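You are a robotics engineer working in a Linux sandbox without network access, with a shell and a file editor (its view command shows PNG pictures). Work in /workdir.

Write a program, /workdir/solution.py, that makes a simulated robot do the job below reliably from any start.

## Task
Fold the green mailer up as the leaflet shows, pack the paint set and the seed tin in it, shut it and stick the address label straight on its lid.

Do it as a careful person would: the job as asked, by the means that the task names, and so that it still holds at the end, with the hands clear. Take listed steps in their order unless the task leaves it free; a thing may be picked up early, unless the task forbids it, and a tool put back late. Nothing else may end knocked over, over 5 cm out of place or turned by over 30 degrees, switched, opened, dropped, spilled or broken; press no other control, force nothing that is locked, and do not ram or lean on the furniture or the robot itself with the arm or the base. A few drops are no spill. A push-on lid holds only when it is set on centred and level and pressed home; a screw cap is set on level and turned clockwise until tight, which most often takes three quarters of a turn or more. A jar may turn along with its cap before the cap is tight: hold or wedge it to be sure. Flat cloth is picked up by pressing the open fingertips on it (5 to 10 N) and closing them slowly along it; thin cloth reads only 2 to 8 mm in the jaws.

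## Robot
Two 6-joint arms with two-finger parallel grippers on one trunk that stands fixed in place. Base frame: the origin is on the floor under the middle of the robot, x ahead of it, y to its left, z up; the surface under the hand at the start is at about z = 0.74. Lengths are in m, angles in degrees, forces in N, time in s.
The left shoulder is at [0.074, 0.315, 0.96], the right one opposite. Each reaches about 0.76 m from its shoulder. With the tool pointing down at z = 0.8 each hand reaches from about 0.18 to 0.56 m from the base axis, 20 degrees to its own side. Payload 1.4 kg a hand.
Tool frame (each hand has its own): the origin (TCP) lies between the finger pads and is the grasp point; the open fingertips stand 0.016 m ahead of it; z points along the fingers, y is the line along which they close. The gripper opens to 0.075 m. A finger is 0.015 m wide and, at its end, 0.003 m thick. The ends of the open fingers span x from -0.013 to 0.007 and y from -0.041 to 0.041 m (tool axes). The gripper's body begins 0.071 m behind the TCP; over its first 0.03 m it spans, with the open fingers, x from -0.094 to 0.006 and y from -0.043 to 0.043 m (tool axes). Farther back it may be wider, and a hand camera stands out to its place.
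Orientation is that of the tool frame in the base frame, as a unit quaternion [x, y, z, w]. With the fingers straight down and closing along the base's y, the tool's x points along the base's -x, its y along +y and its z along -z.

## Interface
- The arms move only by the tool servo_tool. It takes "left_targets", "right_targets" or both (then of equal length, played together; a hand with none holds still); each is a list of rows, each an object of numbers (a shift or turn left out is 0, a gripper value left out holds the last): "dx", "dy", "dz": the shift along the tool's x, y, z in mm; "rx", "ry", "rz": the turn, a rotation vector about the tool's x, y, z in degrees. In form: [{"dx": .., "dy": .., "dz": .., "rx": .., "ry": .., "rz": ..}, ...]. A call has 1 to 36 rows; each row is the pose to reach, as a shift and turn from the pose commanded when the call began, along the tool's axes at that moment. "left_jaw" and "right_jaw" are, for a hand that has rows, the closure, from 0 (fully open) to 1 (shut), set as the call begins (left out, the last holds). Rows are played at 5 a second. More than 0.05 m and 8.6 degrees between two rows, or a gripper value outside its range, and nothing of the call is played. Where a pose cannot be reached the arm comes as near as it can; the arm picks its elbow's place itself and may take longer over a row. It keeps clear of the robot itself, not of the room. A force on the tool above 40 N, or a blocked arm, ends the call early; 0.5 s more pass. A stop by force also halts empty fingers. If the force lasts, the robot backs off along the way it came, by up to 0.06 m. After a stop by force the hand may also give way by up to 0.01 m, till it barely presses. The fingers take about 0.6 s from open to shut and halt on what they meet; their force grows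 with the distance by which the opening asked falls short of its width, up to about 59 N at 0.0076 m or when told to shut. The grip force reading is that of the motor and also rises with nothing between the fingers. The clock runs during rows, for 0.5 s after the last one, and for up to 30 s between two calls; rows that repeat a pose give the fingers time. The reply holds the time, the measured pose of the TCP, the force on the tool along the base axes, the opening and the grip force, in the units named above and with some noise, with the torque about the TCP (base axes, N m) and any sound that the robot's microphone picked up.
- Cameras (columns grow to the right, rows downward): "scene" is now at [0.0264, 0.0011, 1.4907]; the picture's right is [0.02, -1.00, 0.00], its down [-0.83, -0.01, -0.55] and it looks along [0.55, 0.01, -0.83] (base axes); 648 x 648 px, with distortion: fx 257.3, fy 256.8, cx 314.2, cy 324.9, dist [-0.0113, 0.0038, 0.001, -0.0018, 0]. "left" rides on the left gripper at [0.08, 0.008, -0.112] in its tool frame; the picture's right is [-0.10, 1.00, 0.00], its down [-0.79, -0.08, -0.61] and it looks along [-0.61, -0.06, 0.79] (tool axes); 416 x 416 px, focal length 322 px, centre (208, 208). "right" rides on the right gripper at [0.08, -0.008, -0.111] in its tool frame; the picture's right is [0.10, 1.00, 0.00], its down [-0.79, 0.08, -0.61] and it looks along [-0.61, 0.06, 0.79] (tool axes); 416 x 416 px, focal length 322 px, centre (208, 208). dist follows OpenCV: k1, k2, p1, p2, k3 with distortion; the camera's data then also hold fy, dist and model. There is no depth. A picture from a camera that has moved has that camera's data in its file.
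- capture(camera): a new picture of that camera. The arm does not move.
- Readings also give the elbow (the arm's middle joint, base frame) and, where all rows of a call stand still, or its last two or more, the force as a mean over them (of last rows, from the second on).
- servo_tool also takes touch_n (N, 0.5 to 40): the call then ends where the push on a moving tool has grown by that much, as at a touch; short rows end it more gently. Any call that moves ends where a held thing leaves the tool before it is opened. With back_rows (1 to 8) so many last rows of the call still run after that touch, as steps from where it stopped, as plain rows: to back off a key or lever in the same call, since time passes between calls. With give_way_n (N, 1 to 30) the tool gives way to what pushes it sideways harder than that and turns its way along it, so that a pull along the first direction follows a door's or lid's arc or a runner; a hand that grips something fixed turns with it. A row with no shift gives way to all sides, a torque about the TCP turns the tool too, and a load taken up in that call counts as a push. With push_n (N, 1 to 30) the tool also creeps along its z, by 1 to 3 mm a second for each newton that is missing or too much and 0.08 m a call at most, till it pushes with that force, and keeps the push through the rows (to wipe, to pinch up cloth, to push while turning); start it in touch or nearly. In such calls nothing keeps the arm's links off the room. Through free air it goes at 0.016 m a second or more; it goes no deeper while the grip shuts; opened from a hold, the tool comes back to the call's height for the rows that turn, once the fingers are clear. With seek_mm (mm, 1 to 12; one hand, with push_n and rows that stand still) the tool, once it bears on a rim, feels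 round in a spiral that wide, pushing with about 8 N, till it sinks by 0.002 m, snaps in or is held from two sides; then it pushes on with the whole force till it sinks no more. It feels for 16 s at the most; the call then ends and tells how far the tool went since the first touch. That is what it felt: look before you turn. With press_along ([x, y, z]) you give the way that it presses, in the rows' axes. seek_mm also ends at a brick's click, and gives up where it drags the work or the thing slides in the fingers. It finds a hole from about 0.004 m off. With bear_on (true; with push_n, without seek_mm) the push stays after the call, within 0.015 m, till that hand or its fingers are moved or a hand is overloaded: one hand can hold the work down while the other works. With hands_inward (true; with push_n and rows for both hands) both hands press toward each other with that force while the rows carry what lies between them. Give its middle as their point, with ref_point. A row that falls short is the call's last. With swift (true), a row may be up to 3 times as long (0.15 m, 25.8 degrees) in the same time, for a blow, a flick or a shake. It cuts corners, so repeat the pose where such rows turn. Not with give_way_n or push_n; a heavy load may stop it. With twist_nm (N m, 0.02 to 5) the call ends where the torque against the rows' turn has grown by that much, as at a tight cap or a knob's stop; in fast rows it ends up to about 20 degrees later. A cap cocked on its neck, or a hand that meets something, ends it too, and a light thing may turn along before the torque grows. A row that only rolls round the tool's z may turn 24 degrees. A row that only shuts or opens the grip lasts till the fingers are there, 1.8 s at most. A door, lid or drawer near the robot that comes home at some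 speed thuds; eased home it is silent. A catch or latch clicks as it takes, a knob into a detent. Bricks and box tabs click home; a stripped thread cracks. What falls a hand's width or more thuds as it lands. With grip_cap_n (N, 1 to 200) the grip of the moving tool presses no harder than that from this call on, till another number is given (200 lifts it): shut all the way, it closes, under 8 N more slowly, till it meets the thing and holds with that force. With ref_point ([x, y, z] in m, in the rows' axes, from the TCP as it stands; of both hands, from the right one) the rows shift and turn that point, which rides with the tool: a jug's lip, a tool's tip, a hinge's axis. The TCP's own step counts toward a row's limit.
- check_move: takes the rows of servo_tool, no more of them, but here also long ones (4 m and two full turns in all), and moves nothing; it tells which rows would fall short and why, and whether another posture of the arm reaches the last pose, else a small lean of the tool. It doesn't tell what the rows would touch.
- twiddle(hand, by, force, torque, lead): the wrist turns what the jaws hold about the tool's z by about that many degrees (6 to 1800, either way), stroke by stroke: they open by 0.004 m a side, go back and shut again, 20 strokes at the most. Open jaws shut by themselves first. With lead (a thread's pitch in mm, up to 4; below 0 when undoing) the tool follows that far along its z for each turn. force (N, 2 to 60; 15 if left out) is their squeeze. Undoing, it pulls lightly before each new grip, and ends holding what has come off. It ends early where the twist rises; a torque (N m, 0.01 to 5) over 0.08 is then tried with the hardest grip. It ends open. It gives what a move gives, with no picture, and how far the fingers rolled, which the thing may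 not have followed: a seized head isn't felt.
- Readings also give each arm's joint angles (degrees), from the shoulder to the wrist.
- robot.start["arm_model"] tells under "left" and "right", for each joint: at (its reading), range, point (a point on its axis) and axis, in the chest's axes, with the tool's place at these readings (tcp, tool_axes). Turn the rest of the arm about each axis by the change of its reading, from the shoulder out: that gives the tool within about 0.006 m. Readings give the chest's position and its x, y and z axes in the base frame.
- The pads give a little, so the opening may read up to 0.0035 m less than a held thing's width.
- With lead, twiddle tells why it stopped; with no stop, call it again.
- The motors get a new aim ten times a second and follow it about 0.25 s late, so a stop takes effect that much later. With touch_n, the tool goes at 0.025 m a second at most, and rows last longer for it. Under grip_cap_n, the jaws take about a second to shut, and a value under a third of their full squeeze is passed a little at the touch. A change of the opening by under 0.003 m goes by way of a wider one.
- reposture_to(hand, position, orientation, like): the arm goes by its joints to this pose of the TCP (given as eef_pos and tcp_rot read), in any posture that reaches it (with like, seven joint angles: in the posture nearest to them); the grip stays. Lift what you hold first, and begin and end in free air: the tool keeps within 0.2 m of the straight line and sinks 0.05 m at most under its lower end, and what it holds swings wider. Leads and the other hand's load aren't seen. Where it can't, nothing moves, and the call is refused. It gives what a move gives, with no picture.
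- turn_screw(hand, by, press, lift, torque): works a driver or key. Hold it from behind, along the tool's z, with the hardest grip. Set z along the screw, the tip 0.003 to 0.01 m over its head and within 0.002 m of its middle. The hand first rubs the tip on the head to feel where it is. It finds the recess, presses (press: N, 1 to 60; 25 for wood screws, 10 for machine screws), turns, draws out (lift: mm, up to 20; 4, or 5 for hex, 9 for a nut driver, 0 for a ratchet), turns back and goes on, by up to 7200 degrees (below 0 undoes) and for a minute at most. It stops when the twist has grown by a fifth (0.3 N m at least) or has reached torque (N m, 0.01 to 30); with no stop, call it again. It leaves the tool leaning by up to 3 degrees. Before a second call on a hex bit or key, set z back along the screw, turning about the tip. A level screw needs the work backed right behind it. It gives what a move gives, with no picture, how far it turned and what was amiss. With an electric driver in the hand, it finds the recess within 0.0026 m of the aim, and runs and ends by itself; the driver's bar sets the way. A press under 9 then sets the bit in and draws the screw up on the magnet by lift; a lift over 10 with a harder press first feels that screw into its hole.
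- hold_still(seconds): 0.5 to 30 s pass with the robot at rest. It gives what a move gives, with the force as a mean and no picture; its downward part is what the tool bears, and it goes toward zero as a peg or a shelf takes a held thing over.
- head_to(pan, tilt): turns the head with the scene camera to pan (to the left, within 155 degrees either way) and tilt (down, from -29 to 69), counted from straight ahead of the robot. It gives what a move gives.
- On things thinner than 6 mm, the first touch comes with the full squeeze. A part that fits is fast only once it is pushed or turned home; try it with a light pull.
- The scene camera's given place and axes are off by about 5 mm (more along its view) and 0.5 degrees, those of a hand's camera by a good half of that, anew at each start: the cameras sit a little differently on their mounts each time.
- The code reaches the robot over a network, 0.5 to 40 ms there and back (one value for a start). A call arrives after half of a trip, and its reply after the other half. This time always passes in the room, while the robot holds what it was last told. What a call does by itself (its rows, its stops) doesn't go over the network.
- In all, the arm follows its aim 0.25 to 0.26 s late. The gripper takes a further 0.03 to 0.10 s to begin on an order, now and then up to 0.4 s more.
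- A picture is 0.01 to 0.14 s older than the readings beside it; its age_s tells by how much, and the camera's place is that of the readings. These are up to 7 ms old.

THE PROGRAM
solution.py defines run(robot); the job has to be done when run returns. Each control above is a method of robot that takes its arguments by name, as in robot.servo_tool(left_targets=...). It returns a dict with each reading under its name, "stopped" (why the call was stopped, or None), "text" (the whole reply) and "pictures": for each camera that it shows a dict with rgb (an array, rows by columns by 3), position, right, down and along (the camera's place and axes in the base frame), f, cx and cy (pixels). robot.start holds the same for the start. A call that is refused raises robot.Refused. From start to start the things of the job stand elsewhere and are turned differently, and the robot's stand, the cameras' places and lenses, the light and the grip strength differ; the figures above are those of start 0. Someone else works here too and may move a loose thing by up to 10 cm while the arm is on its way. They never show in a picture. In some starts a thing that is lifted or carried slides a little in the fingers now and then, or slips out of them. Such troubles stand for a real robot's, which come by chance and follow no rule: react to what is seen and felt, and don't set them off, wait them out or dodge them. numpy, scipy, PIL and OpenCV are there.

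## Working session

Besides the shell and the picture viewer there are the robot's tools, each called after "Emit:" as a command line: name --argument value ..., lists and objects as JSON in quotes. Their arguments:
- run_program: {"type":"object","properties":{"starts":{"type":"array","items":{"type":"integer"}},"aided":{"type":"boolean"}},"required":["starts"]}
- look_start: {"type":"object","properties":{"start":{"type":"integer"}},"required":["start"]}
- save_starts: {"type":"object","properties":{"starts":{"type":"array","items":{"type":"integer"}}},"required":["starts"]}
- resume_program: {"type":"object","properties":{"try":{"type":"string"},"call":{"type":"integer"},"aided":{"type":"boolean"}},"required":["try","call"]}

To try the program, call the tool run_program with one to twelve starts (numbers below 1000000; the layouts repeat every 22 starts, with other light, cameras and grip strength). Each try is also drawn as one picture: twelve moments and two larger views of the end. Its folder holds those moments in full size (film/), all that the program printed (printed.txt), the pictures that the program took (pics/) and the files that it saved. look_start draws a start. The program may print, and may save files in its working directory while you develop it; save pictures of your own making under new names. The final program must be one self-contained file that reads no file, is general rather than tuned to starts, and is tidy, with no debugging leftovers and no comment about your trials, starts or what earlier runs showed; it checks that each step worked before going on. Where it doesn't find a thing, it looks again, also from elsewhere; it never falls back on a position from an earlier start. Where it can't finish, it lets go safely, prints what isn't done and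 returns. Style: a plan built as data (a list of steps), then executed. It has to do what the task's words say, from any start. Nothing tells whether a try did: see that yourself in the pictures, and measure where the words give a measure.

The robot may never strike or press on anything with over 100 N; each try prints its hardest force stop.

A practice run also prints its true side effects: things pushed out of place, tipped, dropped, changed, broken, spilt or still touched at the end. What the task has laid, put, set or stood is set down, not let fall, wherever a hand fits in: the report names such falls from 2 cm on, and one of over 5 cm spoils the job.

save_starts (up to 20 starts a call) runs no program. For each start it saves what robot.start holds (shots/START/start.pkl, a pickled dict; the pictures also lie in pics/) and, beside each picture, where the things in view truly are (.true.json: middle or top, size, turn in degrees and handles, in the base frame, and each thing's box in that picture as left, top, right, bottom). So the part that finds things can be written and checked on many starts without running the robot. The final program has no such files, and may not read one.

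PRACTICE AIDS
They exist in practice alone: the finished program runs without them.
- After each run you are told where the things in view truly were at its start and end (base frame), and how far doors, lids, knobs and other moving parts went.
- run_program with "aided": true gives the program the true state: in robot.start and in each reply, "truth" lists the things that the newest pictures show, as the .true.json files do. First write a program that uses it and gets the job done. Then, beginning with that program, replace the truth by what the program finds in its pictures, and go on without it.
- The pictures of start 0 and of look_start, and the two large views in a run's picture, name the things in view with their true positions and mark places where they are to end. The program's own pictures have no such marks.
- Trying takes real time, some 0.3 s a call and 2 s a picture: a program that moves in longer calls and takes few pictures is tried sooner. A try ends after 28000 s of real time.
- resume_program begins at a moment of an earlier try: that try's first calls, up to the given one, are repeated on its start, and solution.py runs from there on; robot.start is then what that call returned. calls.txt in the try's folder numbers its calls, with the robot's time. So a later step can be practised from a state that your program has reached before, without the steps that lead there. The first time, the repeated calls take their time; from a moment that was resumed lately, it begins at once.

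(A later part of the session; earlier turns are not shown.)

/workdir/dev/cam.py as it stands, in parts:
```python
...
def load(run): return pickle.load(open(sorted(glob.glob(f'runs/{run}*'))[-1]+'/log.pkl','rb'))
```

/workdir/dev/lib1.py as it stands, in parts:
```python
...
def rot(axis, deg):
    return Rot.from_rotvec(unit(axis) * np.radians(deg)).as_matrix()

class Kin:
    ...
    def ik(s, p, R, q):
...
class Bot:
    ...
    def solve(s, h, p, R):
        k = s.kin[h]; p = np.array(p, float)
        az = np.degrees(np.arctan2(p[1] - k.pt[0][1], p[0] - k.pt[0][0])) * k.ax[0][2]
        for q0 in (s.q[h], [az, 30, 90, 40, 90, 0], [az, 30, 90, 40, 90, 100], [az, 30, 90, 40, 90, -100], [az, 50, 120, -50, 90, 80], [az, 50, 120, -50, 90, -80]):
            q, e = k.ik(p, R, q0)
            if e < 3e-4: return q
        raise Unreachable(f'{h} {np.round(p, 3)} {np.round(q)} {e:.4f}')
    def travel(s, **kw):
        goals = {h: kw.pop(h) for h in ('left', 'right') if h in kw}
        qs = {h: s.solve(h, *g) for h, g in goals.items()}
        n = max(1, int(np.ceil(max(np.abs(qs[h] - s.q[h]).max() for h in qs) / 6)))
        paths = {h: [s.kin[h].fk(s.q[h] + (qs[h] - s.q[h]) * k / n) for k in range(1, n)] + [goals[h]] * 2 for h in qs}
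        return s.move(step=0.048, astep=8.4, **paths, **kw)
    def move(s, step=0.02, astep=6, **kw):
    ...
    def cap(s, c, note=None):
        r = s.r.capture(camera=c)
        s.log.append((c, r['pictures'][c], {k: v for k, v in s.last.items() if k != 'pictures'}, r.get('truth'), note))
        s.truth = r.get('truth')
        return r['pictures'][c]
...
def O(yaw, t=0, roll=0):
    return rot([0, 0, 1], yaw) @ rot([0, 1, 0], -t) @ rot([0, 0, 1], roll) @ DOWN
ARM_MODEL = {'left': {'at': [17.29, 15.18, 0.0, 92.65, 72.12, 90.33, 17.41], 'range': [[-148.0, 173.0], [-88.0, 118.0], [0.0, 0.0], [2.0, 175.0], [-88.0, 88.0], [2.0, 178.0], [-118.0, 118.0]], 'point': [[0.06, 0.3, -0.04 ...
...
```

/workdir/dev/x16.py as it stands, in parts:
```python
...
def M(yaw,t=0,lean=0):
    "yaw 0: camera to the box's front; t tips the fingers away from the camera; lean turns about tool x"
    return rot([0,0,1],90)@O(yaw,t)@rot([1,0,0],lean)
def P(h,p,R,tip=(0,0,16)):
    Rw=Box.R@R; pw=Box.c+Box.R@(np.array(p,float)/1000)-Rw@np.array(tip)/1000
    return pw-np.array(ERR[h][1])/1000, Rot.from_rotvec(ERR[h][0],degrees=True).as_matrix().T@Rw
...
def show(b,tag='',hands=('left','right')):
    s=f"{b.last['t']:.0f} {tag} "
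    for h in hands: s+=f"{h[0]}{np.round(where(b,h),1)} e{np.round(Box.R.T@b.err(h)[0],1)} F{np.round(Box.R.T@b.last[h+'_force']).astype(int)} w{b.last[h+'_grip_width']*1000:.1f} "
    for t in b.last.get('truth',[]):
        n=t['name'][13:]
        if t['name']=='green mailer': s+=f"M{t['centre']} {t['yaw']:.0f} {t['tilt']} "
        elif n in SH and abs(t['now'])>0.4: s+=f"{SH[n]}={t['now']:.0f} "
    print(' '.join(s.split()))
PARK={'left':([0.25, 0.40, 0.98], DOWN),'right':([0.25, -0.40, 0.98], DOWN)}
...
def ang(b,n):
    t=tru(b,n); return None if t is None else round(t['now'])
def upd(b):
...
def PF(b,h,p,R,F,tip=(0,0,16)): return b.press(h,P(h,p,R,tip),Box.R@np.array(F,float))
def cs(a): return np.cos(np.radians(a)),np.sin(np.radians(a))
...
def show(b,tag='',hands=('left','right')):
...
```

Emit:
run_program --starts '[16]' --aided true

```text
start 16: the program ran to its end; ended at 107 s after 63 calls; force stops 0; side effects: kit box is still touched; kit box front is still touched; picture: runs/014_start16/film.png
truly, at the start (base frame, m): green mailer middle [0.44, 0.021, 0.741], turned -94.0 degrees; paint set middle [0.459, 0.448, 0.758], turned 6.0 degrees; green mailer inside top [0.444, 0.021, 0.743], turned -94.0 degrees; seed tin middle [0.468, 0.358, 0.758], turned 6.0 degrees; address label middle [0.467, -0.293, 0.815], turned -100.0 degrees; green mailer left front ear middle [0.36, 0.141, 0.741], turned to -0.0 degrees (shut 90.0, open 0.0); green mailer left wall top middle [0.45, 0.181, 0.741], turned to 0.0 degrees (shut 90.0, open 0.0); green mailer left inner wall middle [0.452, 0.215, 0.741], turned to 0.0 degrees (shut 90.0, open 0.0); green mailer left outer wall middle [0.447, 0.146, 0.741], turned to -0.0 degrees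 (shut 90.0, open 0.0); green mailer front wall middle [0.352, 0.026, 0.741], turned to 0.0 degrees (shut 90.0, open 0.0); green mailer left back ear middle [0.533, 0.13, 0.741], turned to 0.0 degrees (shut 90.0, open 0.0); label feeder middle [0.511, -0.301, 0.777], turned -100.0 degrees; gift board middle [0.464, 0.4, 0.744], turned 6.0 degrees; green mailer back wall middle [0.528, 0.016, 0.741], turned to -0.0 degrees (shut 90.0, open 0.0); green mailer right inner wall middle [0.428, -0.173, 0.741], turned to 0.0 degrees (shut 90.0, open 0.0); green mailer right front ear middle [0.346, -0.088, 0.741], turned to -0.0 degrees (shut 90.0, open 0.0)
truly, at the end (base frame, m): green mailer middle [0.412, 0.02, 0.741], turned -82.0 degrees; paint set middle [0.459, 0.448, 0.758], turned 6.0 degrees; green mailer inside top [0.416, 0.02, 0.743], turned -82.0 degrees; seed tin middle [0.468, 0.358, 0.758], turned 6.0 degrees; address label middle [0.467, -0.293, 0.815], turned -100.0 degrees; green mailer right front ear middle [0.343, -0.106, 0.742], turned to -0.0 degrees (shut 90.0, open 0.0); green mailer left outer wall middle [0.395, 0.144, 0.742], turned to 0.1 degrees (shut 90.0, open 0.0); green mailer front wall middle [0.325, 0.008, 0.742], turned to 0.5 degrees (shut 90.0, open 0.0); green mailer back wall middle [0.499, 0.032, 0.741], turned to 0.0 degrees (shut 90.0, open 0.0); green mailer right outer wall middle [0.43, -0.104, 0.742], turned to 0.0 degrees (shut 90.0, open 0.0); green mailer left back ear middle [0.482, 0.146, 0.742], turned to 0.0 degrees (shut 90.0, open 0.0); green mailer left wall top middle [0.39, 0.178, 0.742], turned to -0.0 degrees (shut 90.0, open 0.0); green mailer left front ear middle [0.31, 0.121, 0.742], turned to 0.0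 degrees (shut 90.0, open 0.0); green mailer right wall top middle [0.435, -0.138, 0.742], turned to -0.0 degrees (shut 90.0, open 0.0); green mailer left inner wall middle [0.385, 0.212, 0.742], turned to -0.0 degrees (shut 90.0, open 0.0); green mailer right inner wall middle [0.44, -0.172, 0.742], turned to -0.0 degrees (shut 90.0, open 0.0)
truly, parts that move: green mailer left front ear turns from 90 (shut) to 0 (open) degrees: -0 at the start, -0 to -0 on the way, 0 at the end; green mailer left wall top turns from 90 (shut) to 0 (open) degrees: 0 at the start, 0 to 0 on the way, -0 at the end; green mailer left inner wall turns from 90 (shut) to 0 (open) degrees: 0 at the start, 0 to 0 on the way, -0 at the end; green mailer left outer wall turns from 90 (shut) to 0 (open) degrees: -0 at the start, -0 to 0.1 on the way, 0.1 at the end; green mailer front wall turns from 90 (shut) to 0 (open) degrees: 0 at the start, 0 to 18 on the way, 0.5 at the end; green mailer left back ear turns from 90 (shut) to 0 (open) degrees: 0 at the start, 0 to 0 on the way, 0 at the end; green mailer back wall turns from 90 (shut) to 0 (open) degrees: -0 at the start, -0 to 0.9 on the way, 0 at the end; green mailer right inner wall turns from 90 (shut) to 0 (open) degrees: 0 at the start, 0 to 0 on the way, -0 at the end
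```

```bash
cd /workdir; R=$(ls -d runs/* | tail -1); cat $R/out.txt
```

```text
13 drag l[-1,-22,26] F[-0.5,-0.2,1.3] w0 r[442,-157,222] F[-0.2,-0.1,0.7] w37 M[-1,-49,1] -94 0
23 in l[-48,10,7] F[0.3,-0.1,-14.3] w0 r[53,-98,-1] F[-0.3,4.6,-1.2] w37 M[0,2,1] -92 0
24 r[53,-98,2] F[-0.3,3.2,0.6] w37 M[0,2,1] -92 0 F=2
25 r[53,-97,5] F[-0.3,2.8,1.4] w37 M[0,3,1] -92 0 F=5
26 r[54,-95,10] F[-0.3,2.0,2.3] w37 M[0,4,1] -91 0 F=9
27 r[57,-92,14] F[-0.5,1.5,3.1] w37 M[1,5,2] -91 0 F=13
28 r[60,-89,17] F[-0.7,0.8,4.0] w37 M[2,8,2] -89 0 F=14
28 r[63,-86,20] F[-1.0,1.2,4.2] w37 M[3,10,2] -88 0 F=14
29 r[65,-82,23] F[-1.4,2.0,3.7] w37 M[2,12,2] -87 0 F=17
30 r[69,-76,26] F[-2.0,2.5,3.6] w37 M[3,15,2] -85 1 F=18
33 a45 r[67,-53,45] F[0.6,-1.1,1.9] w52 M[1,6,1] -82 0 F=3
36 rel r[71,-79,23] F[-1.3,1.0,-3.2] w52 M[1,6,1] -82 0
  after 3 s 1
43 a70 r[70,-29,61] F[0.0,0.1,-0.7] w52 M[0,0,1] -82 0 F=2
46 rel r[71,-79,23] F[-0.7,0.3,-2.4] w52 M[0,0,1] -82 0
  after 3 s 1
54 a90 r[70,-15,56] F[-0.2,0.1,-0.9] w52 M[0,0,1] -82 0 F=2
58 rel r[72,-79,23] F[-1.2,1.3,-3.6] w52 M[0,0,1] -82 0
  after 3 s 1
67 a110 r[67,-1,37] F[-0.0,-0.3,0.1] w52 M[0,0,1] -82 0 F=2
73 rel r[71,-79,23] F[-0.5,0.3,-2.3] w52 M[0,0,1] -82 0
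  after 3 s 0
81 a130 r[68,9,29] F[-0.0,-0.2,-0.6] w52 M[0,0,1] -82 0 F=2
87 rel r[72,-79,23] F[-0.3,-0.3,-1.8] w52 M[0,0,1] -82 0
  after 3 s 0
97 a150 r[69,12,16] F[-0.0,-0.1,-0.6] w52 M[0,0,1] -82 0 F=2
103 rel r[72,-79,23] F[-0.8,0.5,-2.6] w52 M[0,0,1] -82 0
  after 3 s 0
```

```bash
cd /workdir; cat > dev/e4.py <<'E'
def main(b):
    b.travel(**PARK,left_jaw=0,right_jaw=0.2); b.cap('scene')
    RL=M(-90,38);tip=(3,30,16)
    RW=lambda lean: rot([1,0,0],lean)@M(90,32)
    b.travel(left=P('left',[0,45,30],RL))
    b.move(left=[P('left',[0,45,9],RL),PF(b,'left',[0,45,6],RL,[0,0,-6]),PF(b,'left',[0,-25,6],RL,[0,-1,-6]),P('left',[0,-20,30],RL)],step=0.008); show(b,'drag');upd(b)
    RR=RW(30)
    b.travel(left=P('left',[-35,0,30],RL),right=P('right',[35,-140,30],RR,tip))
    b.move(left=[P('left',[-35,0,9],RL),PF(b,'left',[-35,0,9],RL,[0,0,-17])],step=0.008)
    b.move(right=[P('right',[35,-135,-18],RR,tip),PF(b,'right',[35,-110,-18],RR,[0,3,0],tip)],step=0.006);show(b,'in');b.cap('right')
    for y,z in ((-109,-9),(-108,0),(-104,8),(-96,14),(-88,20)):
        b.move(right=PF(b,'right',[35,y,z],RR,[0,3,2],tip),step=0.005);show(b,'',['right'])
    if ang(b,'front wall')<10: return
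    def at(a,f):
        c,s=cs(a); r=42
        return PF(b,'right',[38,-56.5-r*c-max(0,(60-a)*0.3)*s,r*s-max(0,(60-a)*0.3)*c],RW(max(-10,min(30,100-a))),[0,f*s,f*c],tip)
    for a in (45,60,75,90,110,130,150):
        upd(b)
        b.move(right=[at(aa,3) for aa in np.linspace(40,a,4)],step=0.006,astep=3); show(b,f'a{a}',['right'])
        if a==110: b.cap('right');b.cap('left');b.cap('scene')
        b.move(right=at(a-12,1.5),step=0.006,astep=3); show(b,'  less',['right'])
        b.move(right=at(max(30,a-30),0),step=0.006,astep=3); show(b,'  less',['right'])
        b.move(right=at(max(25,a-75),0),step=0.006,astep=3); show(b,'  rel',['right'])
        b.last=b.r.hold_still(seconds=3); print('  after 3 s',ang(b,'front wall'))
E
cat dev/lib1.py dev/x16.py dev/e4.py > solution.py
```

```text
(no output)
```

Emit:
run_program --starts '[16]' --aided true

```text
start 16: the program ran to its end; ended at 20 s after 12 calls; force stops 0; side effects: kit box is still touched; picture: runs/015_start16/film.png
truly, at the start (base frame, m): green mailer middle [0.44, 0.021, 0.741], turned -94.0 degrees; paint set middle [0.459, 0.448, 0.758], turned 6.0 degrees; green mailer inside top [0.444, 0.021, 0.743], turned -94.0 degrees; seed tin middle [0.468, 0.358, 0.758], turned 6.0 degrees; address label middle [0.467, -0.293, 0.815], turned -100.0 degrees; green mailer left front ear middle [0.36, 0.141, 0.741], turned to -0.0 degrees (shut 90.0, open 0.0); green mailer left wall top middle [0.45, 0.181, 0.741], turned to 0.0 degrees (shut 90.0, open 0.0); green mailer left inner wall middle [0.452, 0.215, 0.741], turned to 0.0 degrees (shut 90.0, open 0.0); green mailer left outer wall middle [0.447, 0.146, 0.741], turned to -0.0 degrees (shut 90.0, open 0.0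); green mailer front wall middle [0.352, 0.026, 0.741], turned to 0.0 degrees (shut 90.0, open 0.0); green mailer left back ear middle [0.533, 0.13, 0.741], turned to 0.0 degrees (shut 90.0, open 0.0); label feeder middle [0.511, -0.301, 0.777], turned -100.0 degrees; gift board middle [0.464, 0.4, 0.744], turned 6.0 degrees; green mailer back wall middle [0.528, 0.016, 0.741], turned to -0.0 degrees (shut 90.0, open 0.0); green mailer right inner wall middle [0.428, -0.173, 0.741], turned to 0.0 degrees (shut 90.0, open 0.0); green mailer right front ear middle [0.346, -0.088, 0.741], turned to -0.0 degrees (shut 90.0, open 0.0)
truly, at the end (base frame, m): green mailer middle [0.391, 0.024, 0.741], turned -93.0 degrees; paint set middle [0.459, 0.448, 0.758], turned 6.0 degrees; green mailer inside top [0.395, 0.024, 0.743], turned -93.0 degrees; seed tin middle [0.468, 0.358, 0.758], turned 6.0 degrees; address label middle [0.467, -0.293, 0.815], turned -100.0 degrees; green mailer front wall middle [0.304, 0.03, 0.742], turned to 0.1 degrees (shut 90.0, open 0.0); green mailer left outer wall middle [0.399, 0.149, 0.741], turned to 0.0 degrees (shut 90.0, open 0.0); green mailer right front ear middle [0.298, -0.085, 0.742], turned to 0.0 degrees (shut 90.0, open 0.0); green mailer back wall middle [0.479, 0.019, 0.741], turned to -0.0 degrees (shut 90.0, open 0.0); green mailer left back ear middle [0.485, 0.134, 0.741], turned to 0.0 degrees (shut 90.0, open 0.0); green mailer left front ear middle [0.312, 0.144, 0.742], turned to 0.0 degrees (shut 90.0, open 0.0); green mailer left wall top middle [0.401, 0.184, 0.742], turned to 0.0 degrees (shut 90.0, open 0.0); green mailer right outer wall middle [0.384, -0.101, 0.741], turned to 0.0 degrees (shut 90.0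, open 0.0); green mailer left inner wall middle [0.403, 0.218, 0.742], turned to 0.0 degrees (shut 90.0, open 0.0); green mailer right wall top middle [0.381, -0.135, 0.742], turned to 0.0 degrees (shut 90.0, open 0.0); green mailer lid middle [0.565, 0.014, 0.742], turned to 0.0 degrees (shut 90.0, open 0.0)
truly, parts that move: green mailer left front ear turns from 90 (shut) to 0 (open) degrees: -0 at the start, -0 to -0 on the way, 0 at the end; green mailer left wall top turns from 90 (shut) to 0 (open) degrees: 0 at the start, 0 to 0 on the way, 0 at the end; green mailer left inner wall turns from 90 (shut) to 0 (open) degrees: 0 at the start, 0 to 0 on the way, 0 at the end; green mailer left outer wall turns from 90 (shut) to 0 (open) degrees: -0 at the start, -0 to -0 on the way, 0 at the end; green mailer front wall turns from 90 (shut) to 0 (open) degrees: 0 at the start, 0 to 0.1 on the way, 0.1 at the end; green mailer left back ear turns from 90 (shut) to 0 (open) degrees: 0 at the start, 0 to 0 on the way, 0 at the end; green mailer back wall turns from 90 (shut) to 0 (open) degrees: -0 at the start, -0 to -0 on the way, -0 at the end; green mailer right inner wall turns from 90 (shut) to 0 (open) degrees: 0 at the start, 0 to 0 on the way, 0 at the end
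```

```bash
cd /workdir; R=$(ls -d runs/* | tail -1); cat $R/out.txt
```

```text
13 drag l[-1,-22,27] F[-0.4,-0.2,1.2] w75 r[442,-157,222] F[-0.2,-0.1,0.5] w60 M[0,-49,1] -93 0
[135, 202, 105] Unreachable("right hand would fall short: row 2, 3, 4, 5, 6, 7, 8, 9 (row 2: the arm would meet the robot's body; short by 0.007 m and 0.0 degrees; another posture of the arm reaches the last pose)")
```

```bash
cd /workdir; cat > dev/e5.py <<'E'
def main(b):
    b.travel(left=([0.36,0.22,0.88],O(-20,20)),right=([0.36,-0.22,0.88],O(20,20)),left_jaw=1,right_jaw=1)
    rng=np.random.default_rng(0); out=[]
    def rows(h,path):
        p0,R0=b.cmd[h]
        return [dict(zip(('dx','dy','dz','rx','ry','rz'),map(float,np.r_[R0.T@(p-p0)*1000,Rot.from_matrix(R0.T@R).as_rotvec(degrees=True)]))) for p,R in path]
    for jaw,N in ((1,260),(0,140)):
        b.move(left=b.cmd['left'],right=b.cmd['right'],left_jaw=jaw,right_jaw=jaw)
        n=0
        while n<N:
            c=np.array([rng.uniform(0.32,0.46),0,0.80]);paths={};ok=True
            body=jaw==1 and n>=210
            for h,s in (('left',1),('right',-1)):
                R=Rot.from_rotvec([-s*rng.uniform(-5,55),-rng.uniform(-15,40)-25*body,0],degrees=True).as_matrix()@O(-s*rng.uniform(-60,150))
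                p=c+[rng.uniform(-0.06,0.06),0,rng.uniform(-0.04,0.04)]
                if body: paths[h]=[(p+[0.16-0.007*k,s*0.1,0],R) for k in range(34)]
                else: paths[h]=[(p+[0,s*(0.11-0.0035*k),0],R) for k in range(34)]
                try: b.solve(h,*paths[h][0]); b.solve(h,*paths[h][-8])
                except Unreachable: ok=False;break
            if not ok: continue
            if body: del paths['left']
            n+=1
            try: t=b.r.check_move(**{h+'_targets':rows(h,paths[h]) for h in paths})['text']
            except Exception as e: t='REF '+str(e)
            out.append((jaw,paths,t))
    pickle.dump(out,open('probe.pkl','wb'))
E
cat dev/lib1.py dev/x16.py dev/e5.py > solution.py
```

```text
(no output)
```

Emit:
run_program --starts '[16]'

```text
start 16: the program ran to its end; ended at 10 s after 406 calls; force stops 0; side effects: none; picture: runs/016_start16/film.png
truly, at the start (base frame, m): green mailer middle [0.44, 0.021, 0.741], turned -94.0 degrees; paint set middle [0.459, 0.448, 0.758], turned 6.0 degrees; green mailer inside top [0.444, 0.021, 0.743], turned -94.0 degrees; seed tin middle [0.468, 0.358, 0.758], turned 6.0 degrees; address label middle [0.467, -0.293, 0.815], turned -100.0 degrees; green mailer left front ear middle [0.36, 0.141, 0.741], turned to -0.0 degrees (shut 90.0, open 0.0); green mailer left wall top middle [0.45, 0.181, 0.741], turned to 0.0 degrees (shut 90.0, open 0.0); green mailer left inner wall middle [0.452, 0.215, 0.741], turned to 0.0 degrees (shut 90.0, open 0.0); green mailer left outer wall middle [0.447, 0.146, 0.741], turned to -0.0 degrees (shut 90.0, open 0.0); green mailer front wall middle [0.352, 0.026, 0.741], turned to 0.0 degrees (shut 90.0, open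 0.0); green mailer left back ear middle [0.533, 0.13, 0.741], turned to 0.0 degrees (shut 90.0, open 0.0); label feeder middle [0.511, -0.301, 0.777], turned -100.0 degrees; gift board middle [0.464, 0.4, 0.744], turned 6.0 degrees; green mailer back wall middle [0.528, 0.016, 0.741], turned to -0.0 degrees (shut 90.0, open 0.0); green mailer right inner wall middle [0.428, -0.173, 0.741], turned to 0.0 degrees (shut 90.0, open 0.0); green mailer right front ear middle [0.346, -0.088, 0.741], turned to -0.0 degrees (shut 90.0, open 0.0)
truly, at the end (base frame, m): green mailer middle [0.44, 0.021, 0.741], turned -94.0 degrees; paint set middle [0.459, 0.448, 0.758], turned 6.0 degrees; green mailer inside top [0.444, 0.021, 0.743], turned -94.0 degrees; seed tin middle [0.468, 0.358, 0.758], turned 6.0 degrees; address label middle [0.467, -0.293, 0.815], turned -100.0 degrees; green mailer right inner wall middle [0.428, -0.173, 0.741], turned to 0.0 degrees (shut 90.0, open 0.0); green mailer left front ear middle [0.36, 0.141, 0.741], turned to -0.0 degrees (shut 90.0, open 0.0); green mailer left inner wall middle [0.452, 0.215, 0.741], turned to 0.0 degrees (shut 90.0, open 0.0); green mailer left wall top middle [0.45, 0.181, 0.741], turned to 0.0 degrees (shut 90.0, open 0.0); green mailer right wall top middle [0.43, -0.139, 0.741], turned to 0.0 degrees (shut 90.0, open 0.0); green mailer left outer wall middle [0.447, 0.146, 0.741], turned to -0.0 degrees (shut 90.0, open 0.0); green mailer right front ear middle [0.346, -0.088, 0.741], turned to -0.0 degrees (shut 90.0, open 0.0); green mailer right outer wall middle [0.432, -0.104, 0.741], turned to -0.0 degrees (shut 90.0, open 0.0); label feeder middle [0.511, -0.301, 0.777], turned -100.0 degrees;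 green mailer front wall middle [0.352, 0.026, 0.741], turned to 0.0 degrees (shut 90.0, open 0.0); green mailer left back ear middle [0.533, 0.13, 0.741], turned to 0.0 degrees (shut 90.0, open 0.0)
truly, parts that move: green mailer left front ear turns from 90 (shut) to 0 (open) degrees: -0 at the start, -0 to -0 on the way, -0 at the end; green mailer left wall top turns from 90 (shut) to 0 (open) degrees: 0 at the start, 0 to 0 on the way, 0 at the end; green mailer left inner wall turns from 90 (shut) to 0 (open) degrees: 0 at the start, 0 to 0 on the way, 0 at the end; green mailer left outer wall turns from 90 (shut) to 0 (open) degrees: -0 at the start, -0 to -0 on the way, -0 at the end; green mailer front wall turns from 90 (shut) to 0 (open) degrees: 0 at the start, 0 to 0 on the way, 0 at the end; green mailer left back ear turns from 90 (shut) to 0 (open) degrees: 0 at the start, 0 to 0 on the way, 0 at the end; green mailer back wall turns from 90 (shut) to 0 (open) degrees: -0 at the start, -0 to -0 on the way, -0 at the end; green mailer right inner wall turns from 90 (shut) to 0 (open) degrees: 0 at the start, 0 to 0 on the way, 0 at the end
```

```bash
cd /workdir; R=$(ls -d runs/* | tail -1); cat $R/out.txt; python3 - <<E
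import pickle,re,collections
P=pickle.load(open('$R/probe.pkl','rb'))
print(collections.Counter(tuple(re.findall(r'\(row \d+: ([^;]*);',t)) for _,_,t in P).most_common(12))
print(P[0][2][:500])
E
```

```text
[((), 342), (('the arm would meet the other arm',), 28), (("the arm would meet the robot's body",), 21), (('joint 4 at its end (1 is at the shoulder)',), 5), (("the arm can't take that pose from this posture",), 3), (('the arm would meet the other arm', 'joint 4 at its end (1 is at the shoulder)'), 1)]
right hand would fall short: row 27 (row 27: the arm would meet the other arm; short by 0.003 m and 0.0 degrees; another posture of the arm reaches the last pose)
```

```bash
cd /workdir; cat > dev/e5.py <<'E'
def main(b):
    b.travel(left=([0.36,0.22,0.88],O(-20,20)),right=([0.36,-0.33,0.90],O(20,20)),left_jaw=1,right_jaw=1)
    rng=np.random.default_rng(0); out=[]
    def rows(h,path):
        p0,R0=b.cmd[h]
        return [dict(zip(('dx','dy','dz','rx','ry','rz'),map(float,np.r_[R0.T@(p-p0)*1000,Rot.from_matrix(R0.T@R).as_rotvec(degrees=True)]))) for p,R in path]
    rnd=lambda s:Rot.from_rotvec([-s*rng.uniform(-5,55),-rng.uniform(-15,35),0],degrees=True).as_matrix()@O(-s*rng.uniform(-60,150))
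    for i in range(26):
        jaw=i%2
        while True:
            c=np.array([rng.uniform(0.32,0.42),0.02,0.82]);R=rnd(1)
            try: b.travel(left=(c,R),right=b.cmd['right'],left_jaw=jaw,right_jaw=jaw);break
            except Unreachable: pass
        n=0
        while n<14:
            R=rnd(-1);p=c+[rng.uniform(-0.09,0.09),0,rng.uniform(-0.06,0.06)]
            path=[(p+[0,-(0.22-0.007*k),0],R) for k in range(36)]
            try: b.solve('right',*path[0]); b.solve('right',*path[-10])
            except Unreachable: continue
            n+=1
            out.append((jaw,b.cmd['left'],path,b.r.check_move(right_targets=rows('right',path))['text']))
    pickle.dump(out,open('probe.pkl','wb'))
E
cat dev/lib1.py dev/x16.py dev/e5.py > solution.py
```

```text
(no output)
```

Emit:
run_program --starts '[16]' --aided true

```text
start 16: the program ran to its end; ended at 94 s after 421 calls; force stops 0; side effects: none; picture: runs/017_start16/film.png
truly, at the start (base frame, m): green mailer middle [0.44, 0.021, 0.741], turned -94.0 degrees; paint set middle [0.459, 0.448, 0.758], turned 6.0 degrees; green mailer inside top [0.444, 0.021, 0.743], turned -94.0 degrees; seed tin middle [0.468, 0.358, 0.758], turned 6.0 degrees; address label middle [0.467, -0.293, 0.815], turned -100.0 degrees; green mailer left front ear middle [0.36, 0.141, 0.741], turned to -0.0 degrees (shut 90.0, open 0.0); green mailer left wall top middle [0.45, 0.181, 0.741], turned to 0.0 degrees (shut 90.0, open 0.0); green mailer left inner wall middle [0.452, 0.215, 0.741], turned to 0.0 degrees (shut 90.0, open 0.0); green mailer left outer wall middle [0.447, 0.146, 0.741], turned to -0.0 degrees (shut 90.0, open 0.0); green mailer front wall middle [0.352, 0.026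, 0.741], turned to 0.0 degrees (shut 90.0, open 0.0); green mailer left back ear middle [0.533, 0.13, 0.741], turned to 0.0 degrees (shut 90.0, open 0.0); label feeder middle [0.511, -0.301, 0.777], turned -100.0 degrees; gift board middle [0.464, 0.4, 0.744], turned 6.0 degrees; green mailer back wall middle [0.528, 0.016, 0.741], turned to -0.0 degrees (shut 90.0, open 0.0); green mailer right inner wall middle [0.428, -0.173, 0.741], turned to 0.0 degrees (shut 90.0, open 0.0); green mailer right front ear middle [0.346, -0.088, 0.741], turned to -0.0 degrees (shut 90.0, open 0.0)
truly, at the end (base frame, m): green mailer middle [0.441, 0.02, 0.742], turned -93.0 degrees; paint set middle [0.459, 0.448, 0.758], turned 6.0 degrees; green mailer inside top [0.445, 0.02, 0.743], turned -93.0 degrees; seed tin middle [0.468, 0.358, 0.758], turned 6.0 degrees; address label middle [0.467, -0.293, 0.815], turned -100.0 degrees; green mailer front wall middle [0.354, 0.025, 0.742], turned to 0.0 degrees (shut 90.0, open 0.0); green mailer right front ear middle [0.348, -0.089, 0.742], turned to 0.0 degrees (shut 90.0, open 0.0); green mailer left front ear middle [0.362, 0.14, 0.742], turned to 0.0 degrees (shut 90.0, open 0.0); green mailer right outer wall middle [0.434, -0.105, 0.742], turned to 0.0 degrees (shut 90.0, open 0.0); green mailer left outer wall middle [0.449, 0.145, 0.742], turned to 0.0 degrees (shut 90.0, open 0.0); green mailer back wall middle [0.529, 0.015, 0.742], turned to -0.0 degrees (shut 90.0, open 0.0); green mailer right wall top middle [0.432, -0.139, 0.742], turned to -0.0 degrees (shut 90.0, open 0.0); green mailer left wall top middle [0.451, 0.18, 0.742], turned to -0.0 degrees (shut 90.0, open 0.0); label feeder middle [0.511, -0.301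, 0.777], turned -100.0 degrees; green mailer right back ear middle [0.521, -0.1, 0.742], turned to 0.0 degrees (shut 90.0, open 0.0); green mailer left back ear middle [0.535, 0.13, 0.742], turned to 0.0 degrees (shut 90.0, open 0.0)
truly, parts that move: green mailer left front ear turns from 90 (shut) to 0 (open) degrees: -0 at the start, -0 to -0 on the way, 0 at the end; green mailer left wall top turns from 90 (shut) to 0 (open) degrees: 0 at the start, 0 to 0 on the way, -0 at the end; green mailer left inner wall turns from 90 (shut) to 0 (open) degrees: 0 at the start, 0 to 0 on the way, -0 at the end; green mailer left outer wall turns from 90 (shut) to 0 (open) degrees: -0 at the start, -0 to -0 on the way, 0 at the end; green mailer front wall turns from 90 (shut) to 0 (open) degrees: 0 at the start, 0 to 0 on the way, 0 at the end; green mailer left back ear turns from 90 (shut) to 0 (open) degrees: 0 at the start, 0 to 0 on the way, 0 at the end; green mailer back wall turns from 90 (shut) to 0 (open) degrees: -0 at the start, -0 to -0 on the way, -0 at the end; green mailer right inner wall turns from 90 (shut) to 0 (open) degrees: 0 at the start, 0 to 0 on the way, -0 at the end
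```

```bash
cd /workdir; cat > dev/model.py <<'E'
"""Own rough MuJoCo model of the cell, for planning."""
import numpy as np, mujoco, cv2, pickle
from scipy.spatial.transform import Rotation as Rot
AM=pickle.load(open('/workdir/shots/16/start.pkl','rb'))['arm_model']
J6=[0,1,3,4,5,6]
f=lambda v:' '.join(f'{x:.6g}' for x in np.ravel(v))
wq=lambda R:f(np.roll(Rot.from_matrix(R).as_quat(),1))
T=2.8
# finger sections in the tool frame (mm): z, xmin, xmax, thickness
SEC=[(16,-6,5,2.4),(0,-19,5.5,4.8),(-22,-42,6,12),(-48,-88,6,24),(-58,-88,6,25)]
def arm(h,assets):
    m=AM[h];pt=np.array(m['point'])[J6]+[0,0,0.96];ax=np.array(m['axis'])[J6];at=np.radians(np.array(m['at'])[J6])
    tcp=np.array(m['tcp'])+[0,0,0.96];R=Rot.from_matrix(np.array(m['tool_axes']).T).as_matrix()
    cap=lambda n,a,b,r,ms,t='capsule':f'<geom name="{h}_{n}" class="{h}" type="{t}" fromto="{f(a)} {f(b)}" size="{r}" mass="{ms}"/>'
    tl=lambda v:tcp+R@np.array(v)/1000
    up=np.cross(pt[3]-pt[2],ax[2]);up/=np.linalg.norm(up);d=(pt[3]-pt[2])/np.linalg.norm(pt[3]-pt[2])
    kink=pt[2]+0.06*(0.238*d+0.971*up)
    G=[cap('l1',pt[0],pt[1],0.035,0.3),cap('l2',pt[1],pt[2],0.035,1.5),cap('l3',kink,pt[3],0.03,0.8)+cap('l3b',pt[2],kink,0.04,0.2),
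       cap('l4',pt[3]-ax[3]*0.034,pt[3]+ax[3]*0.034,0.032,0.1,'cylinder')+cap('l4b',pt[4]-ax[4]*np.sign(ax[4]@d)*0.07,pt[4],0.03,0.37,'cylinder'),
       cap('l5',tl([-44,0,-150]),tl([-44,0,-125]),0.03,0.4,'cylinder')]
    s=''
    for i in range(6):
        s+=f'<body name="{h}{i}" gravcomp="1"><joint name="{h}{i}" pos="{f(pt[i])}" axis="{f(ax[i])}" ref="{at[i]}" armature="{0.032 if i<3 else 0.0018}" frictionloss="{[0.3,0.55,0.5,0.06,0.05,0.05][i]}"/>'+(G[i] if i<5 else '')
    s+=cap('l6',tl([-44,0,-125]),tl([-44,0,-85]),0.03,0.4,'cylinder')
    s+=f'<body name="{h}_tool" gravcomp="1" pos="{f(tcp)}" quat="{wq(R)}"><geom name="{h}_palm" class="{h}" type="box" pos="-0.044 0 -0.072" size="0.05 0.043 0.014" mass="0.1"/>'
    cy=0.008 if h=='left' else -0.008
    s+=f'<geom name="{h}_cam" class="{h}" type="box" pos="0.087 {cy} -0.121" size="0.011 0.011 0.011" euler="0 -0.66 0" mass="0.02"/>'+cap('stalk',[-0.015,0,-0.121],[0.085,cy,-0.121],0.005,0.01)
    for sg in (1,-1):
        n=f'{h}_f{"p" if sg>0 else "m"}'
        s+=f'<body name="{n}" gravcomp="1"><joint name="{n}" type="slide" axis="0 {sg} 0" range="0 0.0376" armature="0.3" damping="60"/>'
        for i in range(len(SEC)-1):
            V=[(x,sg*y,z) for z,x0,x1,t in SEC[i:i+2] for x in (x0,x1) for y in (0,t)]
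            assets.append(f'<mesh name="{n}{i}" vertex="{f(np.array(V)/1000)}"/>')
            s+=f'<geom name="{n}{i}" class="{h}" type="mesh" mesh="{n}{i}" mass="0.02" friction="0.9" priority="1"/>'
        s+='</body>'
    return s+'</body>'*7
mir=lambda P:[(-x,y) for x,y in P]
sym=lambda P:P+mir(P)[::-1]
EAR=[(90,59.5),(139,59.5),(142,62),(142,103),(118,116.3),(90,117.5)]
# name, parent, hinge point, axis, outline
PANELS=[('base',None,(0,0),None,sym([(93.1,-56.5),(93.1,56.5)])),
 ('front wall','base',(0,-56.5),(-1,0),sym([(90,-119.5),(90,-56.5)])),('back wall','base',(0,56.5),(1,0),sym([(90,56.5),(90,119.6)])),
 ('lid','back wall',(0,119.6),(1,0),sym([(82,119.6),(82,229)])),('tuck flap','lid',(0,229),(1,0),sym([(77,229),(77,268),(72,280),(60,285)]))]
for nm,s in (('right',1),('left',-1)):
    S=lambda P:[(s*x,y) for x,y in P]
    PANELS+=[(nm+' front ear','front wall',(s*89.9,-88.7),(0,-s),S([(x,-y) for x,y in EAR])),(nm+' back ear','back wall',(s*89.9,88.7),(0,-s),S(EAR)),
     (nm+' outer wall','base',(s*93.1,0),(0,-s),S([(93.1,-57.5),(156.4,-57.5),(156.4,57.5),(93.1,57.5)])),
     (nm+' wall top',nm+' outer wall',(s*156.4,0),(0,-s),S([(156.4,-53),(163,-53),(163,53),(156.4,53)])),
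     (nm+' inner wall',nm+' wall top',(s*163,0),(0,-s),S([(163,-53),(225.3,-51.5),(225.3,51.5),(163,53)])),
     (nm+' lid wing','lid',(s*82,173),(0,-s),S([(82,122),(100,126),(113,136),(126,152),(136,170),(136,204),(82,224)]))]
def panel(p,assets):
    n,par,hp,ax,P=p;P=np.array(P,float)
    if ax is not None:
        nrm=np.array([-ax[1],ax[0]]);d=(P-hp)@nrm;P=P+np.outer(np.maximum(0,0.8-d),nrm)
        if 'inner' in n: P[:,0]=np.clip(P[:,0],-224.3,224.3)
    V=[(x,y,z) for x,y in P for z in (-T/2,T/2)]
    assets.append(f'<mesh name="{n}" vertex="{f(np.array(V)/1000)}"/>')
    j='<freejoint name="box"/>' if par is None else f'<joint name="{n}" pos="{hp[0]/1000} {hp[1]/1000} 0" axis="{ax[0]} {ax[1]} 0" armature="2e-5" damping="0.004" stiffness="0.5" frictionloss="0.004"/>'
    return f'<body name="{n}">{j}<geom name="{n}" class="card" type="mesh" mesh="{n}"/>'+''.join(panel(c,assets) for c in PANELS if c[1]==n)+'</body>'
def build(extra=''):
    A=[];body=arm('left',A)+arm('right',A)+panel(PANELS[0],A)
    act=''.join(f'<position joint="{h}{i}" kp="{80 if i<3 else 10}" kv="{5 if i<3 else 1.0}"/>' for h in('left','right') for i in range(6))
    act+=''.join(f'<position joint="{h}_f{c}" kp="15000" forcerange="-59 59"/>' for h in('left','right') for c in 'pm')
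    eq=''.join(f'<joint joint1="{h}_fp" joint2="{h}_fm" solref="0.004 1"/>' for h in('left','right'))
    return mujoco.MjModel.from_xml_string(f'''<mujoco><compiler angle="radian"/><option timestep="0.002" integrator="implicitfast" cone="elliptic" impratio="10"><flag multiccd="enable"/></option>
<default><geom solref="0.004 1" solimp="0.98 0.999 0.001"/><default class="left"><geom contype="1" conaffinity="14" rgba=".45 .45 .7 1"/></default><default class="right"><geom contype="2" conaffinity="13" rgba=".7 .45 .45 1"/></default>
<default class="card"><geom contype="4" conaffinity="15" density="170" friction="0.35" rgba=".25 .7 .4 1"/></default></default><asset>{''.join(A)}</asset>
<worldbody><geom name="table" type="plane" pos="0.5 0 0.74" size="1 1 0.1" contype="8" conaffinity="7" friction="0.45" rgba=".85 .75 .55 1"/>
<geom name="stand" type="box" pos="0.06 0 0.883" size="0.097 0.45 0.01" contype="0" conaffinity="0" rgba=".3 .3 .3 1"/>{body}{extra}</worldbody><equality>{eq}</equality><actuator>{act}</actuator></mujoco>''')
def render(m,d,look,az,el,span=0.4,S=400,dist=1.2):
    a,e=np.radians([az,el]);fw=np.array([np.cos(e)*np.cos(a),np.cos(e)*np.sin(a),-np.sin(e)]);rt=np.array([np.sin(a),-np.cos(a),0]);dn=np.cross(fw,rt)
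    o=np.array(look)-fw*dist;u=np.linspace(-span/2,span/2,S)/dist
    V=(fw+u[None,:,None]*rt+u[:,None,None]*dn).reshape(-1,3);V/=np.linalg.norm(V,axis=1)[:,None]
    g=np.zeros(S*S,np.int32);D=np.zeros(S*S)
    try: mujoco.mj_multiRay(m,d,o,V.ravel(),None,1,-1,g,D,S*S,5.)
    except TypeError: mujoco.mj_multiRay(m,d,o,V.ravel(),None,1,-1,g,D,None,S*S,5.)
    X=(V*D[:,None]).reshape(S,S,3);g=g.reshape(S,S)
    n=np.cross(np.gradient(X,axis=0),np.gradient(X,axis=1));n/=np.linalg.norm(n,axis=2)[...,None]+1e-15
    L=-fw+0.5*rt-0.6*dn;L/=np.linalg.norm(L)
    im=m.geom_rgba[g][...,:3]*(0.35+0.75*np.abs(n@L))[...,None];im[g<0]=1
    bd=m.geom_bodyid[g];ed=(bd!=np.roll(bd,1,0))|(bd!=np.roll(bd,1,1));im[ed]*=0.4
    return np.ascontiguousarray((np.clip(im,0,1)*255).astype(np.uint8)[...,::-1])
def ids(m,pre): return [i for i in range(m.ngeom) if m.geom(i).name.startswith(pre)]
def mindist(m,d,A,B,cut=0.1):
    A=np.array(A);B=np.array(B);best=(cut,'','')
    lb=np.linalg.norm(d.geom_xpos[A][:,None]-d.geom_xpos[B][None],axis=2)-m.geom_rbound[A][:,None]-m.geom_rbound[B][None]
    lb[:,m.geom_rbound[B]==0]=-1
    for k in np.argsort(lb.ravel()):
        i,j=divmod(k,len(B))
        if lb[i,j]>best[0]: break
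        x=mujoco.mj_geomDistance(m,d,int(A[i]),int(B[j]),cut,None)
        if x<best[0] and x!=0: best=(x,m.geom(A[i]).name,m.geom(B[j]).name)
    return best
E
cat > dev/t3.py <<'E'
exec(open('dev/lib1.py').read())
import sys,re,glob;sys.path.insert(0,'dev')
from model import *
m=build();d=mujoco.MjData(m);d.joint('box').qpos[:3]=[0.44,0,0.7414]
K={h:Kin(ARM_MODEL[h],np.array([0,0,0.96]),np.eye(3)) for h in('left','right')}
def put(h,pose,jaw):
    for q0 in ([40,30,90,40,90,0],[40,30,90,40,90,100],[40,30,90,40,90,-100]):
        q,e=K[h].ik(*pose,q0)
        if e<1e-3:break
    for i in range(6): d.joint(f'{h}{i}').qpos=np.radians(q[i])
    for c in 'pm': d.joint(f'{h}_f{c}').qpos=0.0375*(1-jaw)
L,Rr=ids(m,'left_'),ids(m,'right_')
import collections;res=collections.defaultdict(list)
for jaw,lp,path,t in pickle.load(open(glob.glob('runs/017*')[0]+'/probe.pkl','rb')):
    g=re.search(r'\(row (\d+): the arm would meet the other arm; short by ([\d.]+)',t)
    if not g or int(g[1])==1: continue
    p,R=path[int(g[1])-1];put('left',lp,jaw);put('right',(p-[0,float(g[2]),0],R),jaw);mujoco.mj_kinematics(m,d)
    x,a,b=mindist(m,d,L,Rr);res[(jaw,)+tuple(sorted([re.sub('f[pm]','f',a[5:]),re.sub('f[pm]','f',b[6:])]))].append(round(x*1000))
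for k in sorted(res): print(k,sorted(res[k]))
o=[]
for jaw,paths,t in pickle.load(open(glob.glob('runs/016*')[0]+'/probe.pkl','rb')):
    g=re.search(r"\(row (\d+): the arm would meet the robot's body; short by ([\d.]+)",t)
    if not g or int(g[1])==1 or 'left' in paths: continue
    p,R=paths['right'][int(g[1])-1];put('right',(p+[float(g[2]),0,0],R),jaw);mujoco.mj_kinematics(m,d)
    x,a,b=mindist(m,d,Rr[2:],ids(m,'stand'));o.append((round(x*1000),a[6:],np.round(d.geom(a).xpos[[0,2]],2).tolist()))
print(o)
E
python3 dev/t3.py
```

```text
(0, 'cam', 'cam') [-21]
(0, 'cam', 'l4b') [5]
(0, 'cam', 'l5') [-6, 4]
(0, 'cam', 'palm') [-16, -8]
(0, 'f0', 'f0') [-11]
(0, 'f0', 'f2') [-14]
(0, 'f0', 'f3') [-3, 5, 32]
(0, 'f1', 'f2') [-27, -15, 18]
(0, 'f1', 'f3') [-19, -18, 47]
(0, 'f1', 'palm') [-33, -28, -26, -24, -23, -23, -23, -22, -21, -21, -16, -15, 5]
(0, 'f2', 'f2') [-23]
(0, 'f2', 'f3') [-24, -24, -18, -17, -16, -15, -11, -9, 11]
(0, 'f2', 'l5') [-3]
(0, 'f2', 'l6') [-26, -24, -19, -18]
(0, 'f2', 'palm') [-46, -42, -40, -37, -33, -33, -30, -30, -29, -28, -28, -27, -26, -26, -25, -23, -22, -20, -20, -19, -15, -15, -15, -14, -14, -5, -3, 10]
(0, 'f2', 'stalk') [-19, -17]
(0, 'f3', 'f3') [-9]
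(0, 'f3', 'l6') [-39]
(0, 'f3', 'palm') [-35, -35, -34, -26, -24, -23, -20, -18, -16, -13, -12, -8, 4, 13]
(0, 'f3', 'stalk') [-17, -9, -8]
(0, 'l4b', 'palm') [52, 60]
(0, 'l6', 'stalk') [-27]
(0, 'palm', 'palm') [-51, -51, -50, -50, -41, -37, -23, -22, -14, -5]
(0, 'palm', 'stalk') [-8]
(1, 'cam', 'l4b') [11]
(1, 'cam', 'l5') [-2]
(1, 'cam', 'l6') [-33, -26, -19, -18, -16]
(1, 'cam', 'palm') [-17, -4, 11]
(1, 'f0', 'f2') [-19]
(1, 'f0', 'palm') [44]
(1, 'f1', 'palm') [-24, -19, -9, -9, -9, -7, 5]
(1, 'f2', 'f2') [-15, -13]
(1, 'f2', 'palm') [-49, -46, -43, -37, -36, -35, -34, -31, -31, -30, -29, -29, -25, -25, -24, -20, -19, -17, -17, -16, -15, -10, -5, -5, -4, 0, 8, 24]
(1, 'f2', 'stalk') [-12]
(1, 'f3', 'palm') [-23, 16, 24]
(1, 'f3', 'stalk') [-12]
(1, 'l4b', 'palm') [28, 33]
(1, 'l5', 'palm') [32, 32]
(1, 'l6', 'palm') [6]
(1, 'l6', 'stalk') [-27]
(1, 'palm', 'palm') [-39, -36, -34, -34, -33, -33, -32, -30, -29, -28, -27, -26, -22, -19, -18, -18, -17, -7, -7, -6, -5, -5, -5, -1, 1, 3, 7, 12, 14, 14, 18, 21, 26, 27, 35, 35, 42]
(1, 'palm', 'stalk') [-6, -4]
[(-4, 'l4', [0.17, 0.92]), (28, 'stalk', [0.22, 0.85]), (15, 'cam', [0.18, 0.85]), (19, 'cam', [0.18, 0.84]), (21, 'cam', [0.18, 0.84]), (-14, 'l4b', [0.18, 0.89]), (-15, 'l4b', [0.18, 0.91]), (-7, 'l4b', [0.19, 0.88]), (2, 'l6', [0.19, 0.9]), (23, 'cam', [0.18, 0.84]), (0, 'l4b', [0.2, 0.92]), (-2, 'l4b', [0.18, 0.93]), (27, 'l4b', [0.23, 0.91])]
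```

```bash
cd /workdir; cat runs/017*/out.txt | head -5; python3 - <<'E'
s=open('dev/t3.py').read()
s=s[:s.index('import collections')]
exec(s)
n=0
for k,(jaw,lp,path,t) in enumerate(pickle.load(open(glob.glob('runs/017*')[0]+'/probe.pkl','rb'))):
    g=re.search(r'\(row (\d+): the arm would meet the other arm; short by ([\d.]+)',t)
    if k%14==0: print('\n',k//14,jaw,end=': ')
    if not g or int(g[1])==1: continue
    p,R=path[int(g[1])-1];put('left',lp,jaw);put('right',(p-[0,float(g[2]),0],R),jaw);mujoco.mj_kinematics(m,d)
    x,a,b=mindist(m,d,L,Rr);print(round(x*1000),end=' ')
E
```

```text
 0 0: -6 5 -35 -23 -23 5 -18 -21 -3 -27 
 1 1: -37 -49 -39 -18 -24 
 2 0: -21 11 -39 -15 -5 -29 -23 -15 -12 
 3 1: -9 -10 -34 
 4 0: -26 5 
 5 1: 14 -5 -34 11 -5 11 35 -34 -22 -33 -18 6 3 
 6 0: -17 -24 -17 -14 
 7 1: -33 -25 -2 -1 -15 -19 
 8 0: -8 -17 -19 -33 -11 -28 -27 -35 -30 
 9 1: 24 -32 8 32 -43 -17 21 12 7 -25 1 18 -29 
 10 0: -20 -19 -20 -8 -15 -26 -50 -34 -18 -20 -23 -25 -51 
 11 1: -15 -26 -17 -7 5 -26 -27 
 12 0: -16 -14 -5 -16 -16 -27 -22 -18 -23 -8 -3 
 13 1: 26 42 -31 16 -19 -19 35 24 -28 -5 -6 27 -12 -31 
 14 0: -22 -42 -28 -26 -15 -14 -26 -33 
 15 1: -19 -19 -6 -16 44 
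 16 0: -24 -37 -23 -21 -50 -3 -24 -30 
 17 1: -18 -36 -5 
 18 0: 60 4 -26 13 -13 32 -19 -14 -9 -33 -9 10 52 
 19 1: -23 -17 
 20 0: -40 47 4 -11 -24 -8 -37 
 21 1: -24 -9 -4 -4 -9 
 22 0: -23 -24 -15 -22 -9 -15 -18 -19 -28 
 23 1: -20 -35 -29 -46 -13 -30 -33 -30 -4 -17 
 24 0: 18 -41 -46 -51 -16 
 25 1: -12 -29 -16 -5 32 28 0 -7 -36 -7 -27 33 14 
```

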